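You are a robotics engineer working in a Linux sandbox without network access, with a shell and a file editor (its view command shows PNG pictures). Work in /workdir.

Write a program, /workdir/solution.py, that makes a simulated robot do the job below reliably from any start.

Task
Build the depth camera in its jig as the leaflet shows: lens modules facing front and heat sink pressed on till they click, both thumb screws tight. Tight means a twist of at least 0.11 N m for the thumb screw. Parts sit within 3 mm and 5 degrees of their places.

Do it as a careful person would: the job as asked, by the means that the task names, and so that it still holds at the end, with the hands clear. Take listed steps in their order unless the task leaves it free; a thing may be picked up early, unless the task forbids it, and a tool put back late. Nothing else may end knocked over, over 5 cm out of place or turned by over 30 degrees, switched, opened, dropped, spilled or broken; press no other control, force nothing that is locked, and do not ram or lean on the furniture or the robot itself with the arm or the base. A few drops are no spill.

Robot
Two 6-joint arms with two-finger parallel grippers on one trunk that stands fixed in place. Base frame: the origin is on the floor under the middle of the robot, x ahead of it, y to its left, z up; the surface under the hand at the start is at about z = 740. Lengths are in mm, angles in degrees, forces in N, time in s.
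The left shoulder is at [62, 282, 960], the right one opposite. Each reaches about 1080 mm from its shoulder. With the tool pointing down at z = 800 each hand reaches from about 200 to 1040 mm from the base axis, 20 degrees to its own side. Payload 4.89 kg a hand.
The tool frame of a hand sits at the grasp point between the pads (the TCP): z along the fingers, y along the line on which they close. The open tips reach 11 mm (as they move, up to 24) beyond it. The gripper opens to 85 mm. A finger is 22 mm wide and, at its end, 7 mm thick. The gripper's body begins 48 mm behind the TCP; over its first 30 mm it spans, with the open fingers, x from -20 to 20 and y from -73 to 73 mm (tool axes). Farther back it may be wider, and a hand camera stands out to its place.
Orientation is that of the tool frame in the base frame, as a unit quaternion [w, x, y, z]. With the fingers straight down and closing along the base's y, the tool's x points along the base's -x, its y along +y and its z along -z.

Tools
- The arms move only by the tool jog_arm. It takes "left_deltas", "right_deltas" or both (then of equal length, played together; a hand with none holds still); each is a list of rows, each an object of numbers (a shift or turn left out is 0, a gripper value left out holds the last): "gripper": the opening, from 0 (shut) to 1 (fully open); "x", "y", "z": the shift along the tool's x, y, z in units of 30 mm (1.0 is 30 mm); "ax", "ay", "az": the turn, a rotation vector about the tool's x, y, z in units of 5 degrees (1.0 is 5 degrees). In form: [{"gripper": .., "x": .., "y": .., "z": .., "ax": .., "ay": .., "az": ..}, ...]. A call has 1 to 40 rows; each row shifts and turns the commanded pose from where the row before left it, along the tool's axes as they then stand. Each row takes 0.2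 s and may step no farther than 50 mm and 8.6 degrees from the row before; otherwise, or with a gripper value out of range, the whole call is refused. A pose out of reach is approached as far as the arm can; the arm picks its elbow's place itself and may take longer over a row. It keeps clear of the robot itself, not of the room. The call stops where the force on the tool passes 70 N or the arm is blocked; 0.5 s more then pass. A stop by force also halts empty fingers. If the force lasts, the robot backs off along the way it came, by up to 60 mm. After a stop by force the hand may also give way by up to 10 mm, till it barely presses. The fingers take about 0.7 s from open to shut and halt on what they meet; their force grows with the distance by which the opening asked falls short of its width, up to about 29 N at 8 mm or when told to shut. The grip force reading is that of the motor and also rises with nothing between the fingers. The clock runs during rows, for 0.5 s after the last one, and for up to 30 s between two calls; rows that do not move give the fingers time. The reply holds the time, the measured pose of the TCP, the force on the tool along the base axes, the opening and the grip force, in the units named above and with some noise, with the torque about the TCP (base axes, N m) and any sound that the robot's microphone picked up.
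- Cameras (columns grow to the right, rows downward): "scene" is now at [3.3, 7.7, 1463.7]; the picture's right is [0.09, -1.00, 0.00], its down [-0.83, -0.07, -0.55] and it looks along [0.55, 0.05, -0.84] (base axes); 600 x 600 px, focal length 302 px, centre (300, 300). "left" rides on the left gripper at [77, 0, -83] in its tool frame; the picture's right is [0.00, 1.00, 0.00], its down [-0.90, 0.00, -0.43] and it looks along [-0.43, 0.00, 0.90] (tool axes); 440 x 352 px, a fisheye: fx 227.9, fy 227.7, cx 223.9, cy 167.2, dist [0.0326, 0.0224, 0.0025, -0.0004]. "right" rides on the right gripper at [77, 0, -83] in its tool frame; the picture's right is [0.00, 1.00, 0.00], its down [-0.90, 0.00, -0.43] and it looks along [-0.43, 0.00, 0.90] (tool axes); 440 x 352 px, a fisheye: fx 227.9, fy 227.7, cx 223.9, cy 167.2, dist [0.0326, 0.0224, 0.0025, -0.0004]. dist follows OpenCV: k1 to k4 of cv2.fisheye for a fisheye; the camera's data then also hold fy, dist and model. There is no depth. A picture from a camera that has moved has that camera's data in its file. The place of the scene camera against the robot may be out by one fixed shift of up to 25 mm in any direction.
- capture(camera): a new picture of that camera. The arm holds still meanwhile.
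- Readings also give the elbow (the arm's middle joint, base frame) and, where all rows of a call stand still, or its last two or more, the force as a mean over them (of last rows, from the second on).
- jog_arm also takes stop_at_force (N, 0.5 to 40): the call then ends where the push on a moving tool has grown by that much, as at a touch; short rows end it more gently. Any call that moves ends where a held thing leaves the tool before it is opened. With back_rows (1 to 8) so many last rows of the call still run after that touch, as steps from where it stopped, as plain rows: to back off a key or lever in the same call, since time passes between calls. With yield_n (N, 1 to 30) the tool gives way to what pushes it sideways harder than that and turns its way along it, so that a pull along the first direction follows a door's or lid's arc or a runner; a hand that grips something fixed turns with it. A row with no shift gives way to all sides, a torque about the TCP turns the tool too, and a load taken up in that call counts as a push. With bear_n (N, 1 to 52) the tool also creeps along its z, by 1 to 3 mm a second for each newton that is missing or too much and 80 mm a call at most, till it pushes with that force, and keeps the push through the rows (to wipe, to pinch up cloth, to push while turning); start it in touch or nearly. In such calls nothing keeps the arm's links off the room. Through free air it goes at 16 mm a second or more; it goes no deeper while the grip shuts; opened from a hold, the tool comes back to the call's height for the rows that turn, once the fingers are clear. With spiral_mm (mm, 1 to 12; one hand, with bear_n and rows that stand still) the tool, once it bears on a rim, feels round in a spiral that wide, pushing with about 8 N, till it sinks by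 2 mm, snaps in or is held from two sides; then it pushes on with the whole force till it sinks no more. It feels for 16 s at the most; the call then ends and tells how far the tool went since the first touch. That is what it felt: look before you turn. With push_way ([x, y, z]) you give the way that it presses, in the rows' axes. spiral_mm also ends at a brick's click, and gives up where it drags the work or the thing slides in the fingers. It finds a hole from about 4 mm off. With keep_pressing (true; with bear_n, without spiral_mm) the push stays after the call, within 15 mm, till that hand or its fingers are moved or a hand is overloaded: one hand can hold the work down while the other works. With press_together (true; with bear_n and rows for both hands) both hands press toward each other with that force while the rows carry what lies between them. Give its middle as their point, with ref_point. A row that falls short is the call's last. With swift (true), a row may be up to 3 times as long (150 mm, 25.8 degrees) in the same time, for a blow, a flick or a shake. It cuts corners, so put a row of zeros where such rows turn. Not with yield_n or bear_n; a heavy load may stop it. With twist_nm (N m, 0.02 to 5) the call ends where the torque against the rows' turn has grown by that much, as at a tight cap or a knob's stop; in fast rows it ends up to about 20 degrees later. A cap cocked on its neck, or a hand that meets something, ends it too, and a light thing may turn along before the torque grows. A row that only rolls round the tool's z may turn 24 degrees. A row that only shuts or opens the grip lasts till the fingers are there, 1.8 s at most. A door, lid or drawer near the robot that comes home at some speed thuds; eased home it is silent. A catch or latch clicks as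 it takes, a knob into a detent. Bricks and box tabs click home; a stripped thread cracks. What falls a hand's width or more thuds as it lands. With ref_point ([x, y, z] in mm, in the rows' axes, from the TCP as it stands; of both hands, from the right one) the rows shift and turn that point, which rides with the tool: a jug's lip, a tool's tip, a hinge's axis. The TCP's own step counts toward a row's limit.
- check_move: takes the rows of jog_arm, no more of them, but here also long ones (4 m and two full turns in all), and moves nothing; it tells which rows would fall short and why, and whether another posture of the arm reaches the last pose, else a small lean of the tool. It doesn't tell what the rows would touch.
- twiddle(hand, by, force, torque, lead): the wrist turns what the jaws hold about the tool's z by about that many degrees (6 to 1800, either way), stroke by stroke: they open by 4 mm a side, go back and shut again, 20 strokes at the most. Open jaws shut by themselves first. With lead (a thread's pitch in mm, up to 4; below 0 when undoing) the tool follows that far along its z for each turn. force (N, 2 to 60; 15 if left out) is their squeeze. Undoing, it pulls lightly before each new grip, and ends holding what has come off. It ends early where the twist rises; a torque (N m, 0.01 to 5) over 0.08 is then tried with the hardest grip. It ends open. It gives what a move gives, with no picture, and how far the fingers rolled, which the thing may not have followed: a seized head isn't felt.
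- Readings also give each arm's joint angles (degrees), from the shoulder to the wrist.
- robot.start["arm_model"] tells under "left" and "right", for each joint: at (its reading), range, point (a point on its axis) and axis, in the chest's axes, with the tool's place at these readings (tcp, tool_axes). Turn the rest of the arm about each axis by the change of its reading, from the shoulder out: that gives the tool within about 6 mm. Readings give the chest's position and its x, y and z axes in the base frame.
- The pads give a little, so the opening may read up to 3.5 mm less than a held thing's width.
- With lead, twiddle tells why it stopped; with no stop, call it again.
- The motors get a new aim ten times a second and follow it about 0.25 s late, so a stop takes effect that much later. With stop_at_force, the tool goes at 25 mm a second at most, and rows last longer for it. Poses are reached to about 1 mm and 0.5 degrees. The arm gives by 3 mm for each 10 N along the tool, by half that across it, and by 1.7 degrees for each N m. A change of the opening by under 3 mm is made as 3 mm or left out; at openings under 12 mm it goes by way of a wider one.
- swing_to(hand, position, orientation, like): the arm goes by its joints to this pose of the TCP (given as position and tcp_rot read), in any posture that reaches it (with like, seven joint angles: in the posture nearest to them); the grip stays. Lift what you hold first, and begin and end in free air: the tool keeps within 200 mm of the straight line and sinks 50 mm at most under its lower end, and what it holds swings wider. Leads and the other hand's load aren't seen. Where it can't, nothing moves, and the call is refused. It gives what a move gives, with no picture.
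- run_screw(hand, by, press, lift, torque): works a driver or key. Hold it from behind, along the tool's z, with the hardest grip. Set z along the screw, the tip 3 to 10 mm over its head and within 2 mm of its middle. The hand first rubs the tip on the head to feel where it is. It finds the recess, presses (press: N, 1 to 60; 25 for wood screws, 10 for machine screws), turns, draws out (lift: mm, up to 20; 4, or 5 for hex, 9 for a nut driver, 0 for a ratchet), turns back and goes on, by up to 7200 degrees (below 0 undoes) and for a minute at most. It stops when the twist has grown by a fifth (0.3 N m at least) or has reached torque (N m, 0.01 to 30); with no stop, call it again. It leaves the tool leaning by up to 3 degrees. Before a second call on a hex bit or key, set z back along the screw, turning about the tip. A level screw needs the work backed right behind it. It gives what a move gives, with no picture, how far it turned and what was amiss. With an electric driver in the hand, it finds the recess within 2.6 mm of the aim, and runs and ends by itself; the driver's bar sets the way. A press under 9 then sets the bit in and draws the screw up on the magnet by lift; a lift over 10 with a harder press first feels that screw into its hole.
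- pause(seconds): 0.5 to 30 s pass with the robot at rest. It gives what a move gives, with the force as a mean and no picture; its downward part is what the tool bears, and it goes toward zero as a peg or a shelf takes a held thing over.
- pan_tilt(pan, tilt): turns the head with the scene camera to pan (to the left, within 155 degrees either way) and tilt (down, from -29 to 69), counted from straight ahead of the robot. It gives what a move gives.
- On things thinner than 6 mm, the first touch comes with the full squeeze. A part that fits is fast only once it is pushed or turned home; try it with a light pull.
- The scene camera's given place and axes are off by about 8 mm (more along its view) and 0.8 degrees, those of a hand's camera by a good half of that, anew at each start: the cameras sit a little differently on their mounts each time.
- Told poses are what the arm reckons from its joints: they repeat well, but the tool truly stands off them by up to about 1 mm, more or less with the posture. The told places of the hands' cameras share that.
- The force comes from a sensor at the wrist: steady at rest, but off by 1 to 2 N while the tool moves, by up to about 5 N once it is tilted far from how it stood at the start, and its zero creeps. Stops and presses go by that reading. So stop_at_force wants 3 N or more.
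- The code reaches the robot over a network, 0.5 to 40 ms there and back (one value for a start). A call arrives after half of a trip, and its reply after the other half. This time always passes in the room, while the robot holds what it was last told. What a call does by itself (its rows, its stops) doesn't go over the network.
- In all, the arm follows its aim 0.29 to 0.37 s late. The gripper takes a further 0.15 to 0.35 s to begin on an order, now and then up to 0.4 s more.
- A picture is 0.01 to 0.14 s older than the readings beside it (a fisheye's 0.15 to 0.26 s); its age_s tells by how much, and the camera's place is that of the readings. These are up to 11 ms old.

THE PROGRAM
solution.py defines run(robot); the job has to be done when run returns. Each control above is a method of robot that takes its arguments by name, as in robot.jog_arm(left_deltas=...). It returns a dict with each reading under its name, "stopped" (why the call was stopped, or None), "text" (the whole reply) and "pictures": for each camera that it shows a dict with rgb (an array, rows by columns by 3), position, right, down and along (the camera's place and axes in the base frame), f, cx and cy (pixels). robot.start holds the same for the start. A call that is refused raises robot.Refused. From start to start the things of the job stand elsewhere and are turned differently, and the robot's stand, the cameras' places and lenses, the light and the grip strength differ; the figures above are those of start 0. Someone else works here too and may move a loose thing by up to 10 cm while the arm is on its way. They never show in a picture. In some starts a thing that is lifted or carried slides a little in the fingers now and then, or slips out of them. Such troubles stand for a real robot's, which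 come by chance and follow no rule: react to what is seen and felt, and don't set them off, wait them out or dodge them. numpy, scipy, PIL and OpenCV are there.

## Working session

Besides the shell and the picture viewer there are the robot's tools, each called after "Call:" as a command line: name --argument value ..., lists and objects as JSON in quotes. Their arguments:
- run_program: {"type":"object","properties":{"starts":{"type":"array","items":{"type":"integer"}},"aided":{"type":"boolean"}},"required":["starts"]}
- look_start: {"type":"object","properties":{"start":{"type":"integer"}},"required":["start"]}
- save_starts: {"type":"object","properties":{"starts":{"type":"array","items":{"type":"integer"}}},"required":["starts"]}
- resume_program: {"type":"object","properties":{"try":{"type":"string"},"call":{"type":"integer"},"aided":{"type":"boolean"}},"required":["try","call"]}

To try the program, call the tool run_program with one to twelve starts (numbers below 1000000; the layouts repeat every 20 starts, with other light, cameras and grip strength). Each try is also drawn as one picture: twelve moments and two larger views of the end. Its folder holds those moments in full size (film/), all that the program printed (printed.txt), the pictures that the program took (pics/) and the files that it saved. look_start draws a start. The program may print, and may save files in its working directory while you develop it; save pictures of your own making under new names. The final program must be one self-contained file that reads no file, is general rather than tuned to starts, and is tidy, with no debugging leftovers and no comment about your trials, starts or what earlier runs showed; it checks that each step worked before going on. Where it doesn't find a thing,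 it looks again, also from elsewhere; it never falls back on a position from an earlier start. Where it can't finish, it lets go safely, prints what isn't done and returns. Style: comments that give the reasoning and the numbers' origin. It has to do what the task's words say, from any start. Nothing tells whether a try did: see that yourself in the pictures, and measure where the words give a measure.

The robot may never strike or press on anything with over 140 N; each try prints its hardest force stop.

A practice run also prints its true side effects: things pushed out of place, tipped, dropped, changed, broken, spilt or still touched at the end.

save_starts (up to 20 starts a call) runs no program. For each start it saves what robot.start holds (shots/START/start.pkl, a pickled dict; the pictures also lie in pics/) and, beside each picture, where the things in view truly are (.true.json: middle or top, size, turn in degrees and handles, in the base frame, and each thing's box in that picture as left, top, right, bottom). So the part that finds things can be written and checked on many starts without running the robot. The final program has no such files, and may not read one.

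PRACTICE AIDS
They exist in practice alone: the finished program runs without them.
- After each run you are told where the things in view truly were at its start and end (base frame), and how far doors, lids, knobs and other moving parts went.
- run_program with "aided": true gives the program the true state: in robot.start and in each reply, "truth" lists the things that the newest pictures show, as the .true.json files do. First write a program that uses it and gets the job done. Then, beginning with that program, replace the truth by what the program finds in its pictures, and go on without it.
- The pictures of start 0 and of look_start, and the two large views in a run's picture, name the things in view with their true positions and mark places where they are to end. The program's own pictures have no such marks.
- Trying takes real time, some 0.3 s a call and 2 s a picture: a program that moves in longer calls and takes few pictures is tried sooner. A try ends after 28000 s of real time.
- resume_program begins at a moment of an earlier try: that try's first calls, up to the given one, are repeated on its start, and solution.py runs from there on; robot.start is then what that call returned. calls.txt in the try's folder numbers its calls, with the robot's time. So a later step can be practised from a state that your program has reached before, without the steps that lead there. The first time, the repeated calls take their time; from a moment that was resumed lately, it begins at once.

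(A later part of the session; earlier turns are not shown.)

```bash
cd /workdir; cat src/h_bench.py
```

```text
# ---------------------------------------------------------------------------
# What is known of the bench, and the looks that find it out.
# ---------------------------------------------------------------------------
CLOSE_LOOKS = [(-45, -15), (0, 12), (45, -15)]    # bearing and lean: three lines of sight about 45 degrees apart
LOOKOUT_Z = 1060.0                                # from here one picture takes in a whole pad and what is round it
# The outermost points of the hand, its camera and the wrist, in the tool frame.
OUTLINE = np.array([(0, 73, -50), (0, -73, -50), (100, 0, -80), (100, 0, -130)]
                   + [(*55 * level(a)[:2], -back) for a in range(0, 360, 90) for back in (150, 250, 330)])


def looking_at(point, bearing, lean, distance):
    """The tool pose that shows the point a little above the picture's middle, clear of the fingers."""
    T = hand_down((0, 0, 0), bearing, lean)
    return shift(*(point - apply(T @ MOUNT, (0, -0.09 * distance, distance)))) @ T


def lookout(x, y, z=LOOKOUT_Z):
    """The tool pose with the camera at that place, looking nearly straight down."""
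    return looking_at(np.array([x, y, z]), 0, 15, 0)


def raised(T, body, height):
    """The tool pose, lifted if need be until all points of the body are above that height."""
    return shift(z=max(0.0, height - apply(T, body)[:, 2].min())) @ T


def times_near(point, places):
    return sum(np.linalg.norm((point - place)[:2]) < 20 for place in places)


class Bench:
    def __init__(self, robot):
        state = dict(robot.start)
        self.arms = {side: Arm(robot, side, state) for side in ("left", "right")}
        self.case = Thing("case", CASE)
        self.pads = {side: Thing(side + " pad", pad_shape(side)) for side in self.arms}
        self.parts = parts_in_order(self.case)
        self.parked = set()

    def things(self, but=None):
        return [thing for thing in (self.case, *self.pads.values(), *self.parts) if thing.pose is not None and thing is not but]

    def screens(self, but, point=None):
        """The things (near that point) whose places are known well enough to tell what they hide or bear."""
        return [(thing.shape, thing.pose) for thing in self.things(but) if thing.seated
                and (point is None or np.linalg.norm(thing.middle - point) < thing.shape.radius + 100)]

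    # ----- Getting about -----

    def into_leaflet(self, T):
        """How far the hand may reach into a leaflet: they stand 110 mm or more behind the case's middle,
        lean back by 0.6 and are 265 mm high."""
        if self.case.pose is None:
            return -np.inf
        x, _, z = (apply(T, OUTLINE) - (self.case.pose[0, 3], 0, BENCH_Z)).T
        return np.max(x - 110 - 0.6 * z, where=z < 300, initial=-np.inf)

    def ceiling(self):
        """A height above all that is on the bench. Its margin allows for a load that has slid down in the fingers."""
        rim = JIG_Z + CASE_TOP
        leaning = [rim + 0.6 * part.shape.radius for part in self.parts if part.fallen and part.pose is None]
        return 14 + max([rim] + leaning + [apply(t.pose, t.shape.hull)[:, 2].max() for t in self.things() if not t.hold])

    def travel(self, arm, goal, gap=None, load=None):
        """Moves up, over the highest thing on the bench and down to goal. load: points that ride with the tool."""
        body = [hand_shape(round(g), True).hull for g in (arm.gap, arm.gap if gap is None else gap)]
        body, ceiling = np.vstack(body + ([] if load is None else [load])), self.ceiling()
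        stops = [raised(T, body, ceiling) for T in (arm.aim, goal)]
        if self.case.pose is not None and np.linalg.norm((goal - arm.aim)[:2, 3]) > 100:
            # Leaflets stand along the back of the bench: a longer way sideways is gone in front of them.
            front = self.case.pose[0, 3] + 60
            stops[1:1] = [shift(x=front - T[0, 3]) @ T for T in stops if T[0, 3] > front + 20]
        poses = [arm.aim]
        for i, stop in enumerate(stops + [goal]):
            if np.abs(stop - poses[-1]).max() > 1e-6:
                leg = arm.path(poses[-1], stop, 35)
                poses += [raised(T, body, ceiling) for T in leg] if 0 < i < len(stops) else leg
        # Where a leaflet may be in the way, the arm goes slowly and stops at a touch.
        depths = [self.into_leaflet(T) for T in poses]
        arm.follow(poses[1:] or poses, gap, **{"stop_at_force": 10} if max(depths) > max(depths[0] + 1, 0) else {})

    def park(self, arm):
        if arm.side not in self.parked:
            self.travel(arm, hand_down((420, arm.sign * 480, 1000)), FULL_GAP)
            self.parked.add(arm.side)

    def other(self, arm):
        return self.arms["left" if arm.side == "right" else "right"]

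    def use(self, side):
        """That arm, with the other one out of its way."""
        self.park(self.other(self.arms[side]))
        self.parked.discard(side)
        return self.arms[side]

    def arm_for(self, part, point):
        """The arm on the side of the part's pad, unless the point is well over on the other side or too far for it."""
        across = point[1] - self.case.pose[1, 3]
        far = {side: np.linalg.norm(point[:2] - arm.base_joint) for side, arm in self.arms.items()}
        # 900 mm from its first joint the arm is nearly stretched out.
        return self.use(part.side if abs(across) < 150 and far[part.side] < 900 else min(far, key=far.get))

    def look(self, arm, T, gap=FULL_GAP):
        self.travel(arm, T, gap)
        return arm.look()

    def look_closely(self, arm, point, looks):
        if arm.split(arm.aim)[1] + arm.middle(arm.aim[:3, 3]) > 0:
            looks = looks[::-1]    # begin with the bearing that is nearer
        views = []
        for bearing, lean in looks:
            # Some leans are out of reach, and near a leaflet the hand has to keep back.
            poses = [raised(looking_at(point, bearing, lean + change, distance), hand_shape(FULL_GAP, True).hull, self.ceiling())
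                     for distance in (175, 230) for change in (0, 12, -12, -24)]
            poses.sort(key=lambda T: max(0.0, self.into_leaflet(T)))
            views.append(self.look(arm, next((T for T in poses if arm.reaches(T)), poses[0])))
        return views

    # ----- The first look round -----

    def survey(self):
        views = []
        for side in ("right", "left"):
            arm = self.use(side)
            self.calibrate(arm)
            own = [self.look(arm, T) for T in self.lookouts(arm)]
            beside = [p for p in spots("pink", 200, own) if arm.sign * (p - self.case.middle)[1] > 0]
            T, share = find_pad(self.pads[side].shape, own, beside[:1])
            if share > 0.3:
                self.pads[side].pose = shift(z=PAD_Z - T[2, 3]) @ T
            views += own
        # The heat sink comes last: anything of bare metal looks like it, and by then the rest is accounted for.
        for part in sorted(self.parts, key=lambda part: isinstance(part, Sink)):
            part.pose = next(iter(self.sightings(part, views)), None)
            part.last_seen = None if part.pose is None else part.middle

    def lookouts(self, arm):
        x, y = self.case.pose[:2, 3]
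        return [lookout(x - 90, y + arm.sign * 140), lookout(x - 40, y + arm.sign * 330)]

    def calibrate(self, arm):
        """Looks at the case from four sides, to learn where the camera truly sits and where the case is."""
        for x, y in ((600, 30), (520, -120), (520, 180), (680, 30)):
            case = self.case.pose
            if case is None:
                view = self.look(arm, lookout(x, y))
                case, share = find_case(view, spots("beige", 100, [view])[:3])
                if share < 0.5:    # the case gives 0.65 or more, anything else under 0.5
                    continue
                case = shift(*case[:2, 3], JIG_Z) @ turn(z=heading(case[:3, 0]))
            # The third look is with the fingers nearly shut, which shows their pads.
            looks = [(-90 * arm.sign, 0, 130, FULL_GAP), (0, 0, 130, FULL_GAP), (0, -25, 100, 20), (90 * arm.sign, 0, 130, FULL_GAP)]
            views = [self.look(arm, hand_down(case[:3, 3] + up * UP + (0 if lean else 15) * level(bearing), bearing, lean), gap)
                     for bearing, lean, up, gap in looks]
            case, share = calibrate(arm, views, case)
            print(f"{arm.side} calib", fmt(case), share, fmt(arm.mount_error)) #DEV
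            if share > 0.45:
                if self.case.pose is None:
                    self.case.pose = shift(*case[:2, 3], JIG_Z) @ turn(z=heading(case[:3, 0]))
                # Each arm reckons its place up to 1 mm off. From here on both count from the case.
                arm.offset = (self.case.pose - case)[:3, 3]
                arm.aim = shift(*arm.offset) @ arm.aim
                return
            arm.mount_error = np.eye(4)
        raise Trouble("the case can't be made out")

    # ----- Finding a part -----

    def sightings(self, part, views, near=None, tried=()):
        """Rough poses that the part may have by these views, the likeliest first."""
        if near is None:    # the middle of its pad, give or take
            near = self.case.middle + (0, 260 * self.arms[part.side].sign, 0)

        known = [thing for thing in self.things(part) if thing not in self.pads.values()]

        def doubt(spot):
            # Plugs, leads, the leaflets' drawings and other parts can look like this one,
            # but they lie far off, or behind the case, or are known. A part that fell may lie on a known one.
            column = np.array([(*spot[:2], z) for z in np.arange(BENCH_Z, BENCH_Z + 60, 4)])
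            taken = any(thing.shape.distance(apply(inv(thing.pose), column)).min() < 4 for thing in known)
            return (taken * (0.1 if part.fallen else 0.5) + 0.6 * ramp(spot[0] - self.case.middle[0], 110, 200)
                    + max(0.0, np.linalg.norm((spot - near)[:2]) - (60 if part.fallen else 140)) / 300
                    + 0.2 * times_near(spot, tried))

        # The bench's front edge is 250 mm before the case.
        places = [spot for spot in spots(part.paint, part.size, views, self.screens(part))
                  if -240 < spot[0] - self.case.middle[0] < 260]
        found = []
        for rank, spot in sorted(enumerate(places), key=lambda place: 0.04 * place[0] + doubt(place[1]))[:10]:
            nearest = sorted(views, key=lambda view: np.linalg.norm(view.pose[:3, 3] - spot))[:2]
            screens = self.screens(part, spot)
            T = search(part.shape, spot, nearest, part.ups, np.mean(part.tilts), screens)[0][0]
            T, share = fit(part.shape, T, nearest, [3, 3, 3, 6, 6, 6], others=screens, about=T @ shift(*part.shape.centre))
            looks = share + paint_share(part.shape, T, nearest, screens)
            if looks > 0.4 and buried_share(part.shape, T, screens) < 0.35:
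                found.append((looks - 0.04 * rank - doubt(apply(T, part.shape.centre)), T))
        print("sightings", part.name, [(round(float(m), 2), apply(T, part.shape.centre).round().tolist()) for m, T in found]) #DEV
        global LASTM; LASTM = sorted([float(m) for m, _ in found], reverse=True) #DEV
        return [T for _, T in sorted(found, key=lambda f: -f[0])]

    def leads(self, part, tried):
        """Points at which to look for the part: where it was, then what ever wider looks turn up."""
        def sighted(arm, lookouts, near=None):
            views = [self.look(arm, T) for T in lookouts]
            return [apply(T, part.shape.centre) for T in self.sightings(part, views, near, tried)[:5]]

        if part.pose is not None:
            yield part.middle
        x, y = self.case.pose[:2, 3]
        near = part.last_seen
        for back, aside in [(60, 60), (110, 100)] if near is not None else []:
            places = [lookout(np.clip(near[0] - back, 380, x + 60), near[1] + way * aside) for way in (-1, 1)]
            yield from sighted(self.arm_for(part, near), places, near)
            if part.fallen:    # it may have dropped into its seat
                yield apply(part.home, part.shape.centre)
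        for low in (False, True):
            for side in sorted(self.arms, key=lambda side: side != part.side):
                arm = self.use(side)
                places = [lookout(max(x - back, 380), y + arm.sign * out, 960) for back, way in ((200, 1), (20, -1))
                          for out in (40, 220, 400)[::way]] if low else self.lookouts(arm)
                yield from sighted(arm, places)

    def find(self, part):
        """Measures how the part lies. Gives the arm that did so, which is the one to take it."""
        tried = []
        for point in self.leads(part, tried):
            # A place that turns up again may hold the part half hidden: look from other sides, and ask for less.
            arm, again = self.arm_for(part, point), times_near(point, tried)
            tried.append(point)
            if again > 2:
                continue
            try:
                views = self.look_closely(arm, point, [(b + (0, 50, -50)[again], lean + 5 * again) for b, lean in CLOSE_LOOKS])
            except Trouble:    # something is in the way there
                tried.append(point)
                continue
            if self.make_out(part, point, views, part.sure - 0.04 * again):
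                for other in self.parts:    # the fingers will have to get past its neighbours
                    if other is not part and not other.seated and other.pose is not None:
                        if np.linalg.norm(other.middle - part.middle) < other.shape.radius + part.shape.radius + 30:
                            self.make_out(other, other.middle, views, 0.7 * other.sure)
                return arm
            part.pose = None
        raise Lost(f"the {part.name} is nowhere to be seen")

    def make_out(self, part, point, views, needed):
        pads = [pad.pose for pad in self.pads.values() if pad.pose is not None]
        T, sure = recognise(part, point, views, self.screens(part, point), pads)
        middle = apply(T, part.shape.centre)
        print("make_out", part.name, np.round(point), "->", fmt(T), "tilt %.0f sure %.2f" % (angle(T[:3, 2], UP), sure)) #DEV
        global LASTT, LASTS, LASTP; LASTT, LASTS, LASTP = T, sure, paint_share(part.shape, T, views, self.screens(part, point)) #DEV
        same = [other for other in self.parts if other is not part and other.pose is not None
                and other.paint == part.paint and np.linalg.norm(other.middle - middle) < 10]
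        if sure < needed or any(other.seated for other in same):
            return False
        for other in same:    # the two screws are alike: they swap their names
            other.pose, other.last_seen = part.pose, part.last_seen
            if other.pose is not None and np.linalg.norm(other.middle - middle) < 10:
                other.pose = None
        part.pose, part.last_seen = T, middle
        return True
```

```bash
cd /workdir; cat src/i_plan.py
```

```text
# ---------------------------------------------------------------------------
# Choosing a grip, and where to take the part with it.
# ---------------------------------------------------------------------------
Plan = namedtuple("Plan", "grip opening target purpose")    # the purpose is "seat", "rest" or "hand over"
STAND_OFF = 45.0    # mm before the grip at which the camera has a last clear look


def awkwardness(bench, arm, T):
    """The cost of a tool pose: by its lean, by the wrist's roll, and by how far it may reach into a leaflet."""
    lean, roll = angle(T[:3, 2], -UP), abs(arm.split(T)[1])
    sideways = abs(90 - angle(T[:3, 1], UP))
    if lean > 62 or sideways > 50 or roll > 165:
        return np.inf
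    return 0.2 * lean + lean ** 2 / 200 + 0.5 * sideways + roll / 25 + 2 * max(0.0, bench.into_leaflet(T) + 15)


def room(shape, T, things):
    """The least distance between a shape at T and the things or the bench."""
    points = apply(T, shape.hull)
    least, points = points[:, 2].min() - BENCH_Z, points[points[:, 2] < BENCH_Z + 80]
    for thing in things:
        near = points[np.linalg.norm(points - thing.middle, axis=1) < thing.shape.radius + 6]
        if len(near):
            least = min(least, thing.shape.distance(apply(inv(thing.pose), near)).min(),
                        shape.distance(apply(inv(T) @ thing.pose, thing.shape.hull)).min())
    return least


def finger_room(grip, opening, T, things):
    """The least room that the hand has, open or shut, at a part with pose T."""
    return min(room(hand_shape(round(gap, 1), True), T @ grip.pose, things) for gap in (opening, grip.width))


def free_places(bench, arm, part):
    """The two places on the arm's pad that are farthest from all else."""
    pad = bench.pads[arm.side]
    if pad.pose is None:
        return []
    places = apply(pad.pose, [(x, y, 0) for x in range(-75, 76, 15) for y in range(-60, 61, 15)])
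    standing = np.vstack([np.vstack([apply(t.pose, t.shape.hull), t.middle]) for t in bench.things(part)])
    standing = standing[standing[:, 2] > PAD_Z + 1, :2]
    merit = np.array([min(np.linalg.norm(standing - p[:2], axis=1).min(), part.shape.radius + 45) for p in places])
    merit -= 0.02 * np.abs(places[:, 0] - 580)    # where the arm leans most freely
    for thing in bench.things(part):
        merit -= 100 * (thing.shape.distance(apply(inv(thing.pose), places + 7 * UP)) < 6.9) * (thing is not pad)
    first = places[merit.argmax()]
    return [first, places[(merit - 100 * (np.linalg.norm(places - first, axis=1) < 50)).argmax()]]


def resting_poses(part, grip, places):
    """How a part may be put down at these places with that grip, each with its cost."""
    for up in part.rests:
        if angle(grip.pose[:3, 2], -up) < 62 and abs(grip.pose[:3, 1] @ up) < 0.1:
            lying = turn(*tipping(up, UP))
            lying[:3, 3] = -apply(lying, part.shape.centre) * (1, 1, 0) - apply(lying, part.shape.hull)[:, 2].min() * UP
            for place in places:
                for yaw in range(0, 360, 30):
                    T = shift(*place) @ turn(z=yaw) @ lying
                    # Best upright and turned as in the case; else with its top to one side, where there is room to lean.
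                    yield (0.1 * angle(T[:3, 0], part.home[:3, 0]) if up is UP else 200 + 30 * abs(T[0, 2])), T


def targets(bench, arm, part, grip, places):
    """Where a part may be taken with that grip: the cost, its pose there, and the purpose. Without places, to its seat."""
    if not places:
        # A screw may be set into its hole with the hand aslant, to be taken anew from above.
        if grip.seats or (isinstance(part, Screw) and angle(grip.pose[:3, 2], -UP) < 62):
            yield from ((0 if grip.seats else 100, part.home @ s, "seat") for s in part.symmetries)
    elif isinstance(part, Plate) and not grip.seats:
        # Held by its edges it can't be stood up, for one finger is under its foot. The other hand has to take it:
        # the two meet beside the case at a right angle, each leaning by 45 degrees to its own side.
        T = shift(*bench.case.middle + (-60, -160, 65)) @ turn(x=-45 * arm.sign) @ FINGERS_DOWN @ inv(grip.pose)
        yield 150 * (T[2, 2] < 0), T, "hand over"
    else:
        yield from ((cost, T, "rest") for cost, T in resting_poses(part, grip, places))


def plan(bench, arm, part, in_seat=False):
    """The cheapest way to take the part to its seat; failing that, to a place from which that will be easier."""
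    things, picks, wary = bench.things(part), [], False
    for grip in part.grips:
        start = part.pose @ grip.pose
        cost = grip.cost + awkwardness(bench, arm, start)
        if cost == np.inf or in_seat and not grip.seats:
            continue
        if any(np.less(apart(start, T), (8, 25)).all() for T in part.failed_grips):
            cost, wary = cost + 500, True
        # Wide open fingers forgive the most; narrower ones get past a neighbour.
        for opening, extra in ((grip.width + 14, 0), (max(grip.width + 7, 13), 5)):
            clear = finger_room(grip, opening, part.pose, things)
            picks.append((cost + extra + 4 * max(0.0, 3.5 - clear), clear, grip, opening))
            if clear > 3.5:
                break
    if in_seat:
        return Plan(*min(picks, key=lambda pick: pick[0] + 20 * max(0.0, 1 - pick[1]))[2:], part.pose, "seat")
    # The measured poses are good to about 1 mm. As a last resort the fingers may brush a neighbour or the ground,
    # but not where a grip has failed already.
    out_of_reach = set()
    for least in (1.2,) if wary else (1.2, 0, -1.5):
        for places in ([], free_places(bench, arm, part)):
            options = [(cost + extra + awkwardness(bench, arm, T @ grip.pose), Plan(grip, opening, T, purpose))
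                       for cost, clear, grip, opening in picks if clear > least
                       for extra, T, purpose in targets(bench, arm, part, grip, places)]
            refusals = 0
            for cost, option in sorted(options, key=lambda option: option[0]):
                grip, _, T, purpose = option
                if cost == np.inf or refusals > 40:
                    break
                if id(grip) in out_of_reach:
                    continue
                if not (purpose == "seat" and grip.seats):
                    T = shift(z=part.loose * (purpose == "seat")) @ T
                    if finger_room(grip, grip.width + part.release, T, things) < 1.2:
                        continue
                    if purpose == "rest" and room(part.shape, shift(z=3) @ T, things) < 2.5:
                        continue
                start, end = part.pose @ grip.pose, T @ grip.pose
                if arm.reaches(start @ shift(z=-STAND_OFF), start, shift(z=60) @ start, shift(z=60) @ end, end):
                    print("plan", part.name, "cost %.0f" % cost, "open", option.opening, purpose, "pick", fmt(start), "lean %.0f roll %.0f" % (angle(start[:3, 2], -UP), arm.split(start)[1]), "end", fmt(end), "lean %.0f roll %.0f" % (angle(end[:3, 2], -UP), arm.split(end)[1]), "room %.1f" % finger_room(grip, option.opening, part.pose, things)) #DEV
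                    return option
                refusals += 1
                if not arm.reaches(start @ shift(z=-STAND_OFF), start, shift(z=60) @ start):
                    out_of_reach.add(id(grip))
    return None


def way_out(bench, arm, part):
    """How the shut fingers can push a part into the open: the tool's first pose and its last."""
    things, hand = bench.things(part), hand_shape(0, True)
    points = apply(part.pose, part.shape.hull)
    foot, top = points[:, 2].min(), points[:, 2].max()
    standing = np.vstack([apply(thing.pose, thing.shape.hull) for thing in things])
    standing = standing[(standing[:, 2] > foot + 1) & (np.linalg.norm(standing - part.middle, axis=1) < part.shape.radius + 70)]

    def crowding(way):
        # What it would rub on the way, what would stand round it at the end, and how near the leaflets it would lie.
        gaps = np.array([part.shape.distance(apply(inv(shift(*t * way) @ part.pose), standing)) for t in (0.25, 0.5, 0.75, 1)])
        behind = max(0.0, (part.middle + way - bench.case.middle)[0] - 60)
        cost = np.exp(-gaps / 2).sum() / 4 + np.exp(-gaps[-1] / 6).sum() + 0.01 * np.linalg.norm(way) + 0.03 * behind
        return cost * RANDOM.uniform(1, 1.3)    # so a push that has led nowhere is not repeated for ever

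    for way in sorted((far * level(bearing) for far in (12, 25, 45) for bearing in range(0, 360, 15)), key=crowding):
        along, across = ((points - part.middle) @ np.stack([unit(way), np.cross(UP, unit(way))], 1)).T
        for turned, half in ((90, 7), (-90, 7), (0, 11), (180, 11)):    # half the size of the shut tips along the way
            behind = part.middle + (along[np.abs(across) < 18 - half].min() - half - 3) * unit(way)
            for z in np.arange(foot + 1.5, top - 1.5, 3.5):
                first = hand_down((*behind[:2], z + tip_reach(0)), heading(way) + turned)
                poses = [shift(*t * (way + 3 * unit(way))) @ first for t in np.linspace(0, 1, 5)]
                if all(awkwardness(bench, arm, T) < 60 and room(hand, T, things) > 0.7 for T in poses) and arm.reaches(*poses):
                    return first, poses[-1]
    raise Trouble("the fingers can't get at it")
```

```bash
cd /workdir; cat src/j_job.py
```

```text
# ---------------------------------------------------------------------------
# The job.
# ---------------------------------------------------------------------------
PRESS = 30.0         # N: the task says that push fits take 24 N at the most; these click at about 19
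TWIST = 0.16         # N m: the 0.11 asked for, and a margin for the wrist's sensor
PITCH = 0.8          # mm: the thumb screws are M5


class Hold:
    """A part in a hand. Its pose is counted in the tool frame."""

    def __init__(self, arm, grip, pose):
        self.arm, self.grip = arm, grip
        self.pose = self.as_taken = pose
        self.width, self.down, self.pressed = arm.gap, -arm.pose[2, :3], False

    @property
    def firm(self):
        return self.arm.gap > self.width - 2


def take_hold(bench, arm, part, grip, opening):
    view = bench.look(arm, part.pose @ grip.pose @ shift(z=-STAND_OFF), opening)
    screens = bench.screens(part, part.middle)
    # One view can't tell height from distance, so it corrects only the place on the bench.
    T, share = fit(part.shape, part.pose, [view], [1, 1, 0.05, 0.01, 0.01, 1], (4, 3, 2, 1.5, 1.2), screens, shift(*part.middle))
    print("hover", part.name, fmt(inv(part.pose) @ T), "share %.2f paint %.2f" % (share, paint_share(part.shape, T, [view], screens))) #DEV
    if min(share, share + 0.5 * paint_share(part.shape, T, [view], screens)) < 0.25 or apart(T, part.pose)[0] > 3:
        raise Trouble("it is no longer where it was")
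    part.pose = T
    goal = T @ grip.pose
    part.failed_grips.append(goal)    # until it has worked
    arm.creep(goal @ shift(z=-STAND_OFF / 2), goal)
    missed = (inv(arm.pose) @ goal)[:3, 3]
    # The hardest grip is needed only at the seat. 5 mm short gives 18 N, which flings less should the part slip.
    gap = arm.grip(0 if grip.seats else grip.width - 5)
    print("gripped", gap, arm.state[arm.side + "_finger_force"], arm.force, "missed", missed.round(2)) #DEV
    if abs(gap - grip.width) > 2.5:
        arm.grip(opening)
        raise Trouble(f"the fingers shut to {gap} mm, not to {grip.width}")
    part.failed_grips.clear()
    # The pads centre the part between them; along them it stays where it was.
    part.hold = Hold(arm, grip, shift(*missed * (1, 0, 1)) @ inv(grip.pose))


def in_hand(part, view):
    """The part's pose in the tool frame, checked in a picture.

    Between the pads it slides only the way that it weighs, or back from what it was pressed on.
    """
    hold, about = part.hold, view.tool @ shift(z=20)
    downs = np.array([hold.down, -view.tool[2, :3]]) * (1, 0, 1)
    ways = unit(downs if angle(*downs) > 15 else downs[:1])
    slides = [far * way for way in ways for far in np.arange(1.5, part.slides, 1.5)]
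    slides += [-far * ways[-1] for far in (1.5, 3, 4.5) if hold.pressed]

    def fitted(slide):
        T, share = fit(part.shape, view.tool @ shift(*slide) @ hold.as_taken, [view], [0.4, 0.3, 0.4, 0.3, 1, 0.3],
                       (2, 1.5, 1.2), about=about)
        return T, share - 0.08 * slide.any()    # most parts don't slide, and chance fits come that near

    T, share = max(map(fitted, [0 * UP] + slides), key=lambda result: result[1])
    print("in hand", part.name, fmt(inv(about) @ T @ inv(hold.as_taken) @ shift(z=20)), "%.2f" % share, "paint %.2f" % paint_share(part.shape, T, [view]), "gap", view.gap) #DEV
    return inv(view.tool) @ T if share > 0.23 else hold.as_taken


def carry(bench, part, target):
    """Lifts the part, takes it to that pose in the air and looks at it there. Gives the view."""
    hold, arm = part.hold, part.hold.arm
    arm.move(shift(z=10) @ arm.aim, step=5.0, stop_at_force=15)
    bench.travel(arm, target @ inv(hold.pose), load=apply(hold.pose, part.shape.hull))
    view = arm.look()
    if not hold.firm:
        raise Trouble("it has slipped out of the fingers")
    hold.pose = in_hand(part, view)
    return view


def lower(arm, goal, entry):
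    """Goes straight down to the goal or to a touch, which may come from the height entry on. Gives the height left."""
    start = entry + 9    # the part may have slid down by that much unseen
    if (arm.aim - goal)[2, 3] > start:
        arm.creep(shift(z=start) @ goal)
    # Slowly where a touch is to be expected: at 3.5 mm a second the arm's lag adds only 2 N to it.
    heights = [(arm.aim - goal)[2, 3]]
    while heights[-1] > -3:
        heights.append(heights[-1] - (2.5 if 8 < heights[-1] < entry - 4 else 0.7))
    arm.play([shift(z=z) @ goal for z in heights[1:]], stop_at_force=3.5)
    return (arm.pose - goal)[2, 3]


def feel(arm, part, idle):
    """Slides the part over the rim that it touches, under a push of 4 N. Tells whether it sank in."""
    rim, start = arm.pose[2, 3], shift(z=-4 * GIVE) @ arm.aim
    for step in part.sweep:
        arm.play([shift(*part.base.pose[:3, :3] @ step) @ start] * 3)
        print("   feel", np.round(step[:2], 1), "z %.2f F" % (arm.pose[2, 3] - rim), (arm.force - idle).round(1)) #DEV
        if arm.pose[2, 3] < rim - 1:
            return True
        if np.linalg.norm((arm.force - idle)[:2]) > 6:    # more than friction: it is caught on something
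            break
    arm.play([start] * 3 * bool(part.sweep))
    return False


def measure_base(bench, part, views, others=()):
    """Measures anew what the part goes onto, near its seat. The board has 1.4 mm of play all round on its pins."""
    base, place = part.base, part.home[:3, 3]
    others = bench.screens(base, place) + list(others)
    starts = [(0, 0)] + [(x, y) for x in (-1.5, 1.5) for y in (-1.5, 1.5) if isinstance(base, Board)]
    return max((fit(base.shape, shift(*start) @ base.pose, views, [0.7, 0.7, 0.05, 0.01, 0.01, 0.4], others=others, about=shift(*place))
                for start in starts), key=lambda result: result[1])


def insert(bench, part, target):
    """Sets the part onto its seat, and presses it home if it clicks. It stays in the hand."""
    hold, arm = part.hold, part.hold.arm
    seat = inv(part.base.pose) @ target
    for aside in part.asides:
        view = carry(bench, part, shift(z=part.hover) @ target)
        # The base is measured in the same picture as the part, so that the camera's own error drops out.
        base, share = measure_base(bench, part, [view], [(part.shape, view.tool @ hold.pose)])
        print("base", fmt(inv(part.base.pose) @ base), "%.2f" % share) #DEV
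        goal, idle = base @ seat @ aside @ inv(hold.pose), arm.force
        for _ in range(4):    # the opening may have more than one step
            height = lower(arm, goal, part.entry) - part.loose
            print("lowered %.2f" % height, "aside", fmt(aside), "dxy", (arm.pose - goal)[:2, 3].round(2), "F", (arm.force - idle).round(1), arm.state[arm.side + "_torque"]) #DEV
            if height < part.slack or not feel(arm, part, idle):
                break
            goal = shift(*(arm.aim - goal)[:2, 3]) @ goal
        # A part that has slid down unseen feels like one on the rim. Where there is a click, that tells.
        if (height < part.slides and press(arm, part, idle)) if part.clicks else height < part.slack:
            part.pose = arm.pose @ hold.pose
            return
    part.misfits += 1
    raise Trouble("it does not go into its seat")


def press(arm, part, idle):
    """Presses down in steps of 6 N, and eases off again. Tells whether the part clicked."""
    clicks, start, part.hold.pressed = arm.clicks, arm.pose[2, 3], True
    for _ in range(12):
        push = (arm.force - idle)[2]
        print("   press z %.2f F" % arm.pose[2, 3], (arm.force - idle).round(1)) #DEV
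        if arm.clicks > clicks or push > PRESS - 2 or arm.pose[2, 3] < start - part.slides - 3:
            break
        arm.play([shift(z=-GIVE * min(6.0, PRESS - push) * t) @ arm.aim for t in (0.5, 1, 1)])
    arm.play([shift(z=GIVE * max(0.0, (arm.force - idle)[2])) @ arm.aim] * 2)
    part.clicked = arm.clicks > clicks
    return part.clicked


def tighten(arm, part):
    """Turns the screw in until it is tight."""
    # The thread takes 4.5 mm, or about 2050 degrees; half as much again is allowed for it to catch.
    left = 3100
    while left > 0:
        reply = arm.call("twiddle", hand=arm.side, by=1080, force=15, torque=TWIST, lead=PITCH)
        arm.aim, part.hold = arm.pose, None    # it ends with open fingers
        left -= max(abs(reply.get("fingers rolled", 0)), 360)
        print("twiddled z %.2f" % (arm.pose[2, 3] - part.home[2, 3]), "dxy", (arm.pose - part.home)[:2, 3].round(2), reply["stopped"], arm.force, left) #DEV
        if reply["stopped"]:
            if "torque asked for" in reply["stopped"]:
                return
            break
    raise Trouble("it has not come tight")


def let_go(arm, part):
    """Opens the fingers just enough, if they hold the part, and draws them back."""
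    if part.hold and part.hold.arm is arm:
        arm.grip(arm.gap + part.release)
        part.hold = None
    arm.move(arm.aim @ shift(z=-10), arm.aim @ shift(z=-35), step=12)


def set_down(bench, part, target):
    hold = part.hold
    carry(bench, part, shift(z=part.hover) @ target)
    lower(hold.arm, target @ inv(hold.pose), 3)
    part.pose = hold.arm.pose @ hold.pose


def hand_over(bench, part, target):
    """Passes the part to the other hand, which takes it as it has to be held at its seat."""
    given, giver, taker, origin = part.hold, part.hold.arm, bench.other(part.hold.arm), part.pose
    carry(bench, part, target)
    part.pose = part.plain(giver.pose @ given.pose)

    def cost(grip):
        # The fingers are 22 mm wide.
        beside = abs((inv(part.pose @ grip.pose) @ giver.pose)[0, 3]) > 27
        return grip.cost + awkwardness(bench, taker, part.pose @ grip.pose) if grip.seats and beside else np.inf

    grip = min(part.grips, key=cost)
    bench.parked.discard(taker.side)
    try:
        # Straight behind the grip the camera sees the plate edge on, so the first look is from farther out.
        views = [bench.look(taker, shift(y=out * taker.sign) @ part.pose @ grip.pose @ shift(x=along, z=-70), grip.width + 20)
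                 for out, along in ((80, 40), (0, -20))]
        part.pose, share = fit(part.shape, part.pose, views, [2] * 6, (4, 3, 2, 1.5, 1.2), [(hand_shape(round(giver.gap, 1)), giver.pose)])
        print("hand over", fmt(inv(part.pose) @ part.plain(giver.pose @ given.pose)), "%.2f" % share) #DEV
        take_hold(bench, taker, part, grip, grip.width + 20)
    except Trouble:
        part.pose = origin
        taker.play(taker.route([taker.aim @ shift(z=-80)], 12))
        bench.park(taker)
        raise
    # Should it have to be put down again, then on its foot.
    part.pose = min(resting_poses(part, grip, free_places(bench, taker, part)), key=lambda rest: rest[0], default=(0, origin))[1]
    giver.grip(giver.gap + 14)
    giver.move(giver.aim @ shift(z=-10), giver.aim @ shift(z=-80), step=12)
    bench.park(giver)


def nudge(bench, arm, part):
    """Pushes a part that can't be gripped where it lies into the open."""
    part.failed_grips.clear()
    first, last = way_out(bench, arm, part)
    print("nudge", part.name, fmt(first), (last - first)[:3, 3].round()) #DEV
    bench.travel(arm, shift(z=30) @ first, 0)
    if lower(arm, shift(z=3) @ first, 0) < 1:
        stopped = arm.play(arm.route([last], 3), stop_at_force=8)
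        print("nudged", stopped, arm.force, fmt(arm.pose)) #DEV
        part.pose = shift(*(arm.pose - first)[:2, 3]) @ part.pose
        arm.play([shift(*3 * unit((first - last)[:3, 3])) @ arm.aim])
    arm.move(shift(z=30) @ arm.aim, step=8)
    part.last_seen = part.middle


def confirm(bench, arm, part):
    """Measures the part at its seat."""
    views = bench.look_closely(arm, apply(part.home, part.shape.centre), CLOSE_LOOKS)
    if isinstance(part.base, Part):
        # The board and the cover can shift a little under the fingers; what is fitted to them goes along.
        base, share = measure_base(bench, part, views, [(part.shape, part.home)])
        print("base now", fmt(inv(part.base.home) @ base), "%.2f" % share) #DEV
        for other in bench.parts:
            if other.base is part.base and other.seated:
                other.pose = base @ inv(part.base.pose) @ other.pose
        part.base.pose = base
    home = min((part.home @ s for s in part.symmetries), key=lambda T: apart(T, part.pose)[1])
    middle = apply(home, part.shape.centre)
    screens = bench.screens(part, middle)
    tilt = 0.3 if isinstance(part, Screw) else 1.5    # a screw's own outline tells little of its tilt
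    starts = [(0, 0, 0), (0, 0, 3), (0, 0, 6)] + [(x, y, 0) for x in (-1.5, 1.5) for y in (-1.5, 1.5)]
    part.pose, share = max((fit(part.shape, shift(*start) @ home, views, [2, 2, 2, tilt, tilt, 2], others=screens, about=shift(*middle))
                            for start in starts), key=lambda result: result[1])
    beside, above, turned = part.off_seat()
    print("confirm", part.name, fmt(inv(home) @ part.pose), "beside %.1f above %.1f turned %.1f share %.2f" % (beside, above, turned, share), "paint %.2f" % paint_share(part.shape, part.pose, views)) #DEV
    if part.clicked:    # its socket has it, and tells its place better than the pictures do
        part.pose = home
    elif share < 0.3:
        raise Trouble("it is not to be seen at its seat")
    # The task allows 3 mm and 5 degrees; the rest is left for the error of this measure.
    elif np.hypot(beside, max(above, 0)) > 2.4 or turned > 4:
        raise Trouble(f"it is {beside:.1f} mm beside its seat, {above:.1f} mm above it and turned by {turned:.0f} degrees")
    # The seats are level and at known heights, more exactly so than the pictures tell.
    part.pose = shift(*part.pose[:2, 3], home[2, 3]) @ turn(z=heading(part.pose[:3, 0]))


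def attempt(bench, part):
    """Brings the part one step nearer to being fitted. Tells whether it is fitted now."""
    arm = bench.find(part)
    beside, above, turned = part.off_seat()
    screw = isinstance(part, Screw)
    in_seat = beside < (4 if screw else 1.5) and above < part.loose + 2 and turned < (22 if screw else 4)
    if in_seat and not (screw or part.clicks):
        with suppress(Trouble):
            confirm(bench, arm, part)
            return True
        in_seat = False
    if in_seat and screw:
        part.pose = shift(z=np.clip(above, 0, part.loose)) @ part.home
    chosen = plan(bench, arm, part, in_seat)
    if chosen is None:
        nudge(bench, arm, part)
        return False
    (grip, opening, target, purpose), idle = chosen, arm.force
    try:
        take_hold(bench, arm, part, grip, opening)
        if purpose == "hand over":
            hand_over(bench, part, target)
            arm, target = part.hold.arm, part.home
        if purpose == "rest":
            set_down(bench, part, target)
        elif not in_seat:
            insert(bench, part, target)
        elif part.clicks:
            press(arm, part, idle)
        hold = part.hold
        # A screw that has slid in the fingers is left standing in its hole, to be taken anew.
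        final = purpose != "rest" and hold.grip.seats and not (screw and apart(hold.pose, hold.as_taken)[0] > 1.5)
        if final and screw:
            tighten(arm, part)
        let_go(arm, part)
    except Trouble:
        recover(bench, part.hold.arm if part.hold else arm, part)
        raise
    part.last_seen = part.middle
    if final:
        confirm(bench, arm, part)
    return final


def recover(bench, arm, part):
    """Leaves the part at rest and the hand empty and clear, whatever went wrong."""
    hold = part.hold
    if hold and hold.firm:
        try:
            set_down(bench, part, part.pose)    # where it was taken from
        except Trouble:
            if hold.firm:
                arm.play([shift(z=-z) @ arm.aim for z in np.arange(2, 100, 2)], stop_at_force=4)
                part.pose = arm.pose @ hold.pose
        part.last_seen = part.middle
    if hold and not hold.firm:
        part.fall(arm.pose @ hold.pose)
    try:
        let_go(arm, part)
    except Trouble:
        arm.play(arm.route([shift(z=40) @ arm.aim], 10))


def install(bench, part):
    troubles = 0
    for _ in range(16):
        try:
            if attempt(bench, part):
                part.seated = True
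                print(f"The {part.name} is fitted.")
                return
        except Trouble as trouble:
            print(f"The {part.name}: {trouble}.")
            troubles += 1
            if troubles == 9 or isinstance(trouble, Lost):
                break
    raise Trouble(f"the {part.name} could not be fitted")


def run(robot):
    bench = Bench(robot)
    try:
        bench.survey()
        for part in bench.parts:
            install(bench, part)
    except (Trouble, robot.Refused) as trouble:
        print(f"Giving up: {trouble}. Not fitted: " + ", ".join(part.name for part in bench.parts if not part.seated) + ".")
    for arm in bench.arms.values():
        try:
            bench.park(arm)
        except (Trouble, robot.Refused) as trouble:
            print(f"The {arm.side} arm is not parked: {trouble}.")
```

```bash
cd /workdir; wc -l /tmp/a.txt /tmp/b.txt; cat dev/drop.py; cat dev/dbg.py; cat build.sh; for i in $(seq 1 55); do if pgrep -f dev/h1.py >/dev/null; then sleep 10; else break; fi; done; cat /tmp/rec.txt
```

```text
  16 /tmp/a.txt
  14 /tmp/b.txt
  30 total

# ---- dev only: forced drops
import traceback
_DR={}; _RNG=[None]; P_DROP={'face plate':.85}; P_ELSE=.45
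_travel=Bench.travel; _follow=Arm.follow
def _travel2(self,arm,goal,gap=None,load=None):
    part=next((p for p in self.parts if p.hold and p.hold.arm is arm),None)
    if load is not None and part and part.name not in _DR and np.linalg.norm((goal-arm.aim)[:2,3])>60:
        _DR[part.name]=1
        arm.drop_next=_RNG[0].random()<P_DROP.get(part.name,P_ELSE)
    _travel(self,arm,goal,gap,load)
def _follow2(self,poses,gap=None,**o):
    if getattr(self,'drop_next',False):
        self.drop_next=False
        k=int(_RNG[0].integers(1,len(poses)+1)); poses=(poses+poses[-1:]*3)[:k+3]
        rows=self.rows(poses); rows[k-1]['gripper']=float((self.gap+10)/85)
        self.call('jog_arm',**{self.side+'_deltas':rows[:40]}); self.aim=self.pose; self.grip(0)
        raise Trouble('DROP row %d'%k)
    _follow(self,poses,gap,**o)
Bench.travel=_travel2; Arm.follow=_follow2
def run(robot):
    _RNG[0]=np.random.default_rng(int(abs(robot.start['pictures']['scene']['rgb'].astype(float).sum()))%100000)
    bench=Bench(robot); bench.survey()
    for part in bench.parts:
        try: install(bench,part)
        except Exception as e:
            if isinstance(e,Trouble): print('! FAILED',e)
            else: print('! CRASH',traceback.format_exc()[-700:])
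            if isinstance(part,(Board,Cover)): break
            for a in bench.arms.values(): a.aim=a.pose; a.grip(40)
            part.hold=None
    for arm in bench.arms.values(): bench.park(arm)


# ---- dev only
import json as _json, time as _time
_LOG=open('calls.jsonl','w') if not globals().get('OFFLINE') else None
_call=Arm.call
def _logged(self,control,**a):
    import sys
    t=_time.time(); r=_call(self,control,**a); _N[0]+=1
    f=sys._getframe(1); names=[]
    while f and len(names)<7: names.append(f.f_code.co_name); f=f.f_back
    d={k:v for k,v in r.items() if k not in('pictures',)}
    d.update(bias=0,control=control,side=self.side,stack=names,aim=self.aim.round(4).tolist(),mount=self.mount_error.round(5).tolist(),offset=self.offset.tolist(),gap=self.gap,real=_time.time()-t,
             args={k:(len(v) if k.endswith('deltas') else v) for k,v in a.items()},tag=getattr(self,'tag',None))
    _LOG.write(_json.dumps(d,default=lambda o:np.asarray(o).tolist())+'\n'); _LOG.flush()
    for line in ([] if control=="check_move" else r["text"].split("\n")):
        if not line.startswith(('clock','left_','right_','chest','head pan','left joints','right joints','stopped in row','strokes','stops so far')) and line.strip() and line!='taken': print('   >>',r.get('clock'),line[:300])
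    return r
if _LOG: Arm.call=_logged
_N=[0]
def note(**d):
    if _LOG:
        with open('notes.jsonl','a') as f: f.write(_json.dumps(dict(d,call=_N[0]),default=lambda o:np.asarray(o).tolist())+'\n')
_print=print
def print(*a,**k):
    t=' '.join(str(x) for x in a)
    with open('dev.txt','a') as f: f.write('%d %s\n'%(_N[0],t))
    if t.startswith(('Giving','The ','!')) and not t.endswith('is fitted.'): _print(t)
def fmt(T): return '%s %s'%(np.round(T[:3,3],2).tolist(),np.round(rotvec(T),2).tolist())

class Resumed:
    def __init__(s,robot):
        s.r=robot; st=dict(robot.start)
        if len(st.get('pictures',{}))<3:
            st=dict(robot.pause(seconds=.5)); st['pictures']={}; tr={}
            for c in('scene','left','right'):
                r=robot.capture(camera=c); st['pictures'][c]=r['pictures'][c]
                for t in r.get('truth',[]): tr[t['name'],str(t.get('centre'))]=t
            st['truth']=list(tr.values())
            st['arm_model']={h:{'point':[[60,y,0]]} for h,y in(('left',420),('right',-420))}
        s.start=st
    def __getattr__(s,n): return getattr(s.r,n)
#!/bin/bash
# build.sh [extra dev files]: solution.py = src/* + extras
cd /workdir; cat src/*.py "$@" > solution.py; python3 -m py_compile solution.py
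```

```bash
cd /workdir; pgrep -af dev/h1.py | cut -c1-60; wc -l /tmp/a.txt /tmp/b.txt; cat /tmp/rec.txt; cat /tmp/a.txt /tmp/b.txt | grep -v "^ok\|^none\|^unseen" | cut -c1-190; cat /tmp/a.txt /tmp/b.txt | cut -d' ' -f1 | sort | uniq -c
```

```text
   79 /tmp/a.txt
   84 /tmp/b.txt
  163 total
MISS 016_start42 456 face plate - true [600, -177, 761] tilt 14/0 d [3.0, -18.6, 2.9] sure 0.00 paint 0.17 5s
MISS 016_start42 630 face plate - true [641, -21, 798] tilt 10/10 d [-1.1, -0.7, 4.3] sure 0.49 paint 0.84 10s
WRONG 016_start43 199 red lens module F true [433, 133, 757] tilt 180/4 d [1.3, -0.5, 4.1] sure 0.51 paint 0.73 9s
LOW 016_start43 220 red lens module F true [446, 173, 755] tilt 90/95 d [-0.2, 0.5, 3.0] sure 0.00 paint -0.13 7s
LOW 016_start43 237 red lens module F true [446, 173, 755] tilt 90/95 d [2.3, 1.6, 0.5] sure 0.00 paint -0.29 8s
MISS 016_start43 252 red lens module F true [452, 190, 755] tilt 180/177 d [-11.9, 11.6, -0.5] sure 0.00 paint -0.56 6s
MISS 016_start43 287 red lens module F true [452, 190, 755] tilt 90/177 d [-6.2, -6.4, -3.2] sure 0.00 paint -0.53 6s
WRONG 020_start52 216 yellow lens module F true [733, 96, 749] tilt 90/180 d [1.8, -1.5, -0.0] sure 0.62 paint 0.65 10s
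WRONG 020_start55 557 face plate F true [583, -270, 761] tilt 9/0 d [3.0, 1.2, -0.5] sure 0.57 paint 0.88 7s
WRONG 020_start56 147 yellow lens module F true [657, 52, 772] tilt 20/101 d [-0.0, 0.8, 0.0] sure 0.62 paint 0.85 9s
LOW 020_start63 357 cover F true [541, -107, 773] tilt 29/31 d [0.4, 1.8, -1.9] sure 0.36 paint 0.82 6s
MISS 020_start63 468 left thumb screw F true [593, 20, 797] tilt 90/0 d [14.0, 11.4, -40.9] sure 0.00 paint 0.69 11s
MISS 020_start63 714 right thumb screw - true [593, 20, 797] tilt 90/0 d [14.8, 11.6, -42.2] sure 0.00 paint 0.62 7s
      3 LOW       6 MISS       4 WRONG      16 none     134 ok MISS 016_start42 456 face plate - true [600, -177, 761] tilt 14/0 d [3.0, -18.6, 2.9] sure 0.00 paint 0.17 5s
MISS 016_start42 630 face plate - true [641, -21, 798] tilt 10/10 d [-1.1, -0.7, 4.3] sure 0.49 paint 0.84 10s
WRONG 020_start52 216 yellow lens module F true [733, 96, 749] tilt 90/180 d [1.8, -1.5, -0.0] sure 0.62 paint 0.65 10s
WRONG 020_start56 147 yellow lens module F true [657, 52, 772] tilt 20/101 d [-0.0, 0.8, 0.0] sure 0.62 paint 0.85 9s
WRONG 016_start43 199 red lens module F true [433, 133, 757] tilt 180/4 d [1.3, -0.5, 4.1] sure 0.51 paint 0.73 9s
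LOW 016_start43 220 red lens module F true [446, 173, 755] tilt 90/95 d [-0.2, 0.5, 3.0] sure 0.00 paint -0.13 7s
LOW 016_start43 237 red lens module F true [446, 173, 755] tilt 90/95 d [2.3, 1.6, 0.5] sure 0.00 paint -0.29 8s
MISS 016_start43 252 red lens module F true [452, 190, 755] tilt 180/177 d [-11.9, 11.6, -0.5] sure 0.00 paint -0.56 6s
MISS 016_start43 287 red lens module F true [452, 190, 755] tilt 90/177 d [-6.2, -6.4, -3.2] sure 0.00 paint -0.53 6s
WRONG 020_start55 557 face plate F true [583, -270, 761] tilt 9/0 d [3.0, 1.2, -0.5] sure 0.57 paint 0.88 7s
LOW 020_start63 357 cover F true [541, -107, 773] tilt 29/31 d [0.4, 1.8, -1.9] sure 0.36 paint 0.82 6s
MISS 020_start63 468 left thumb screw F true [593, 20, 797] tilt 90/0 d [14.0, 11.4, -40.9] sure 0.00 paint 0.69 11s
MISS 020_start63 714 right thumb screw - true [593, 20, 797] tilt 90/0 d [14.8, 11.6, -42.2] sure 0.00 paint 0.62 7s
      3 LOW
      6 MISS
      4 WRONG
     16 none
    134 ok
```

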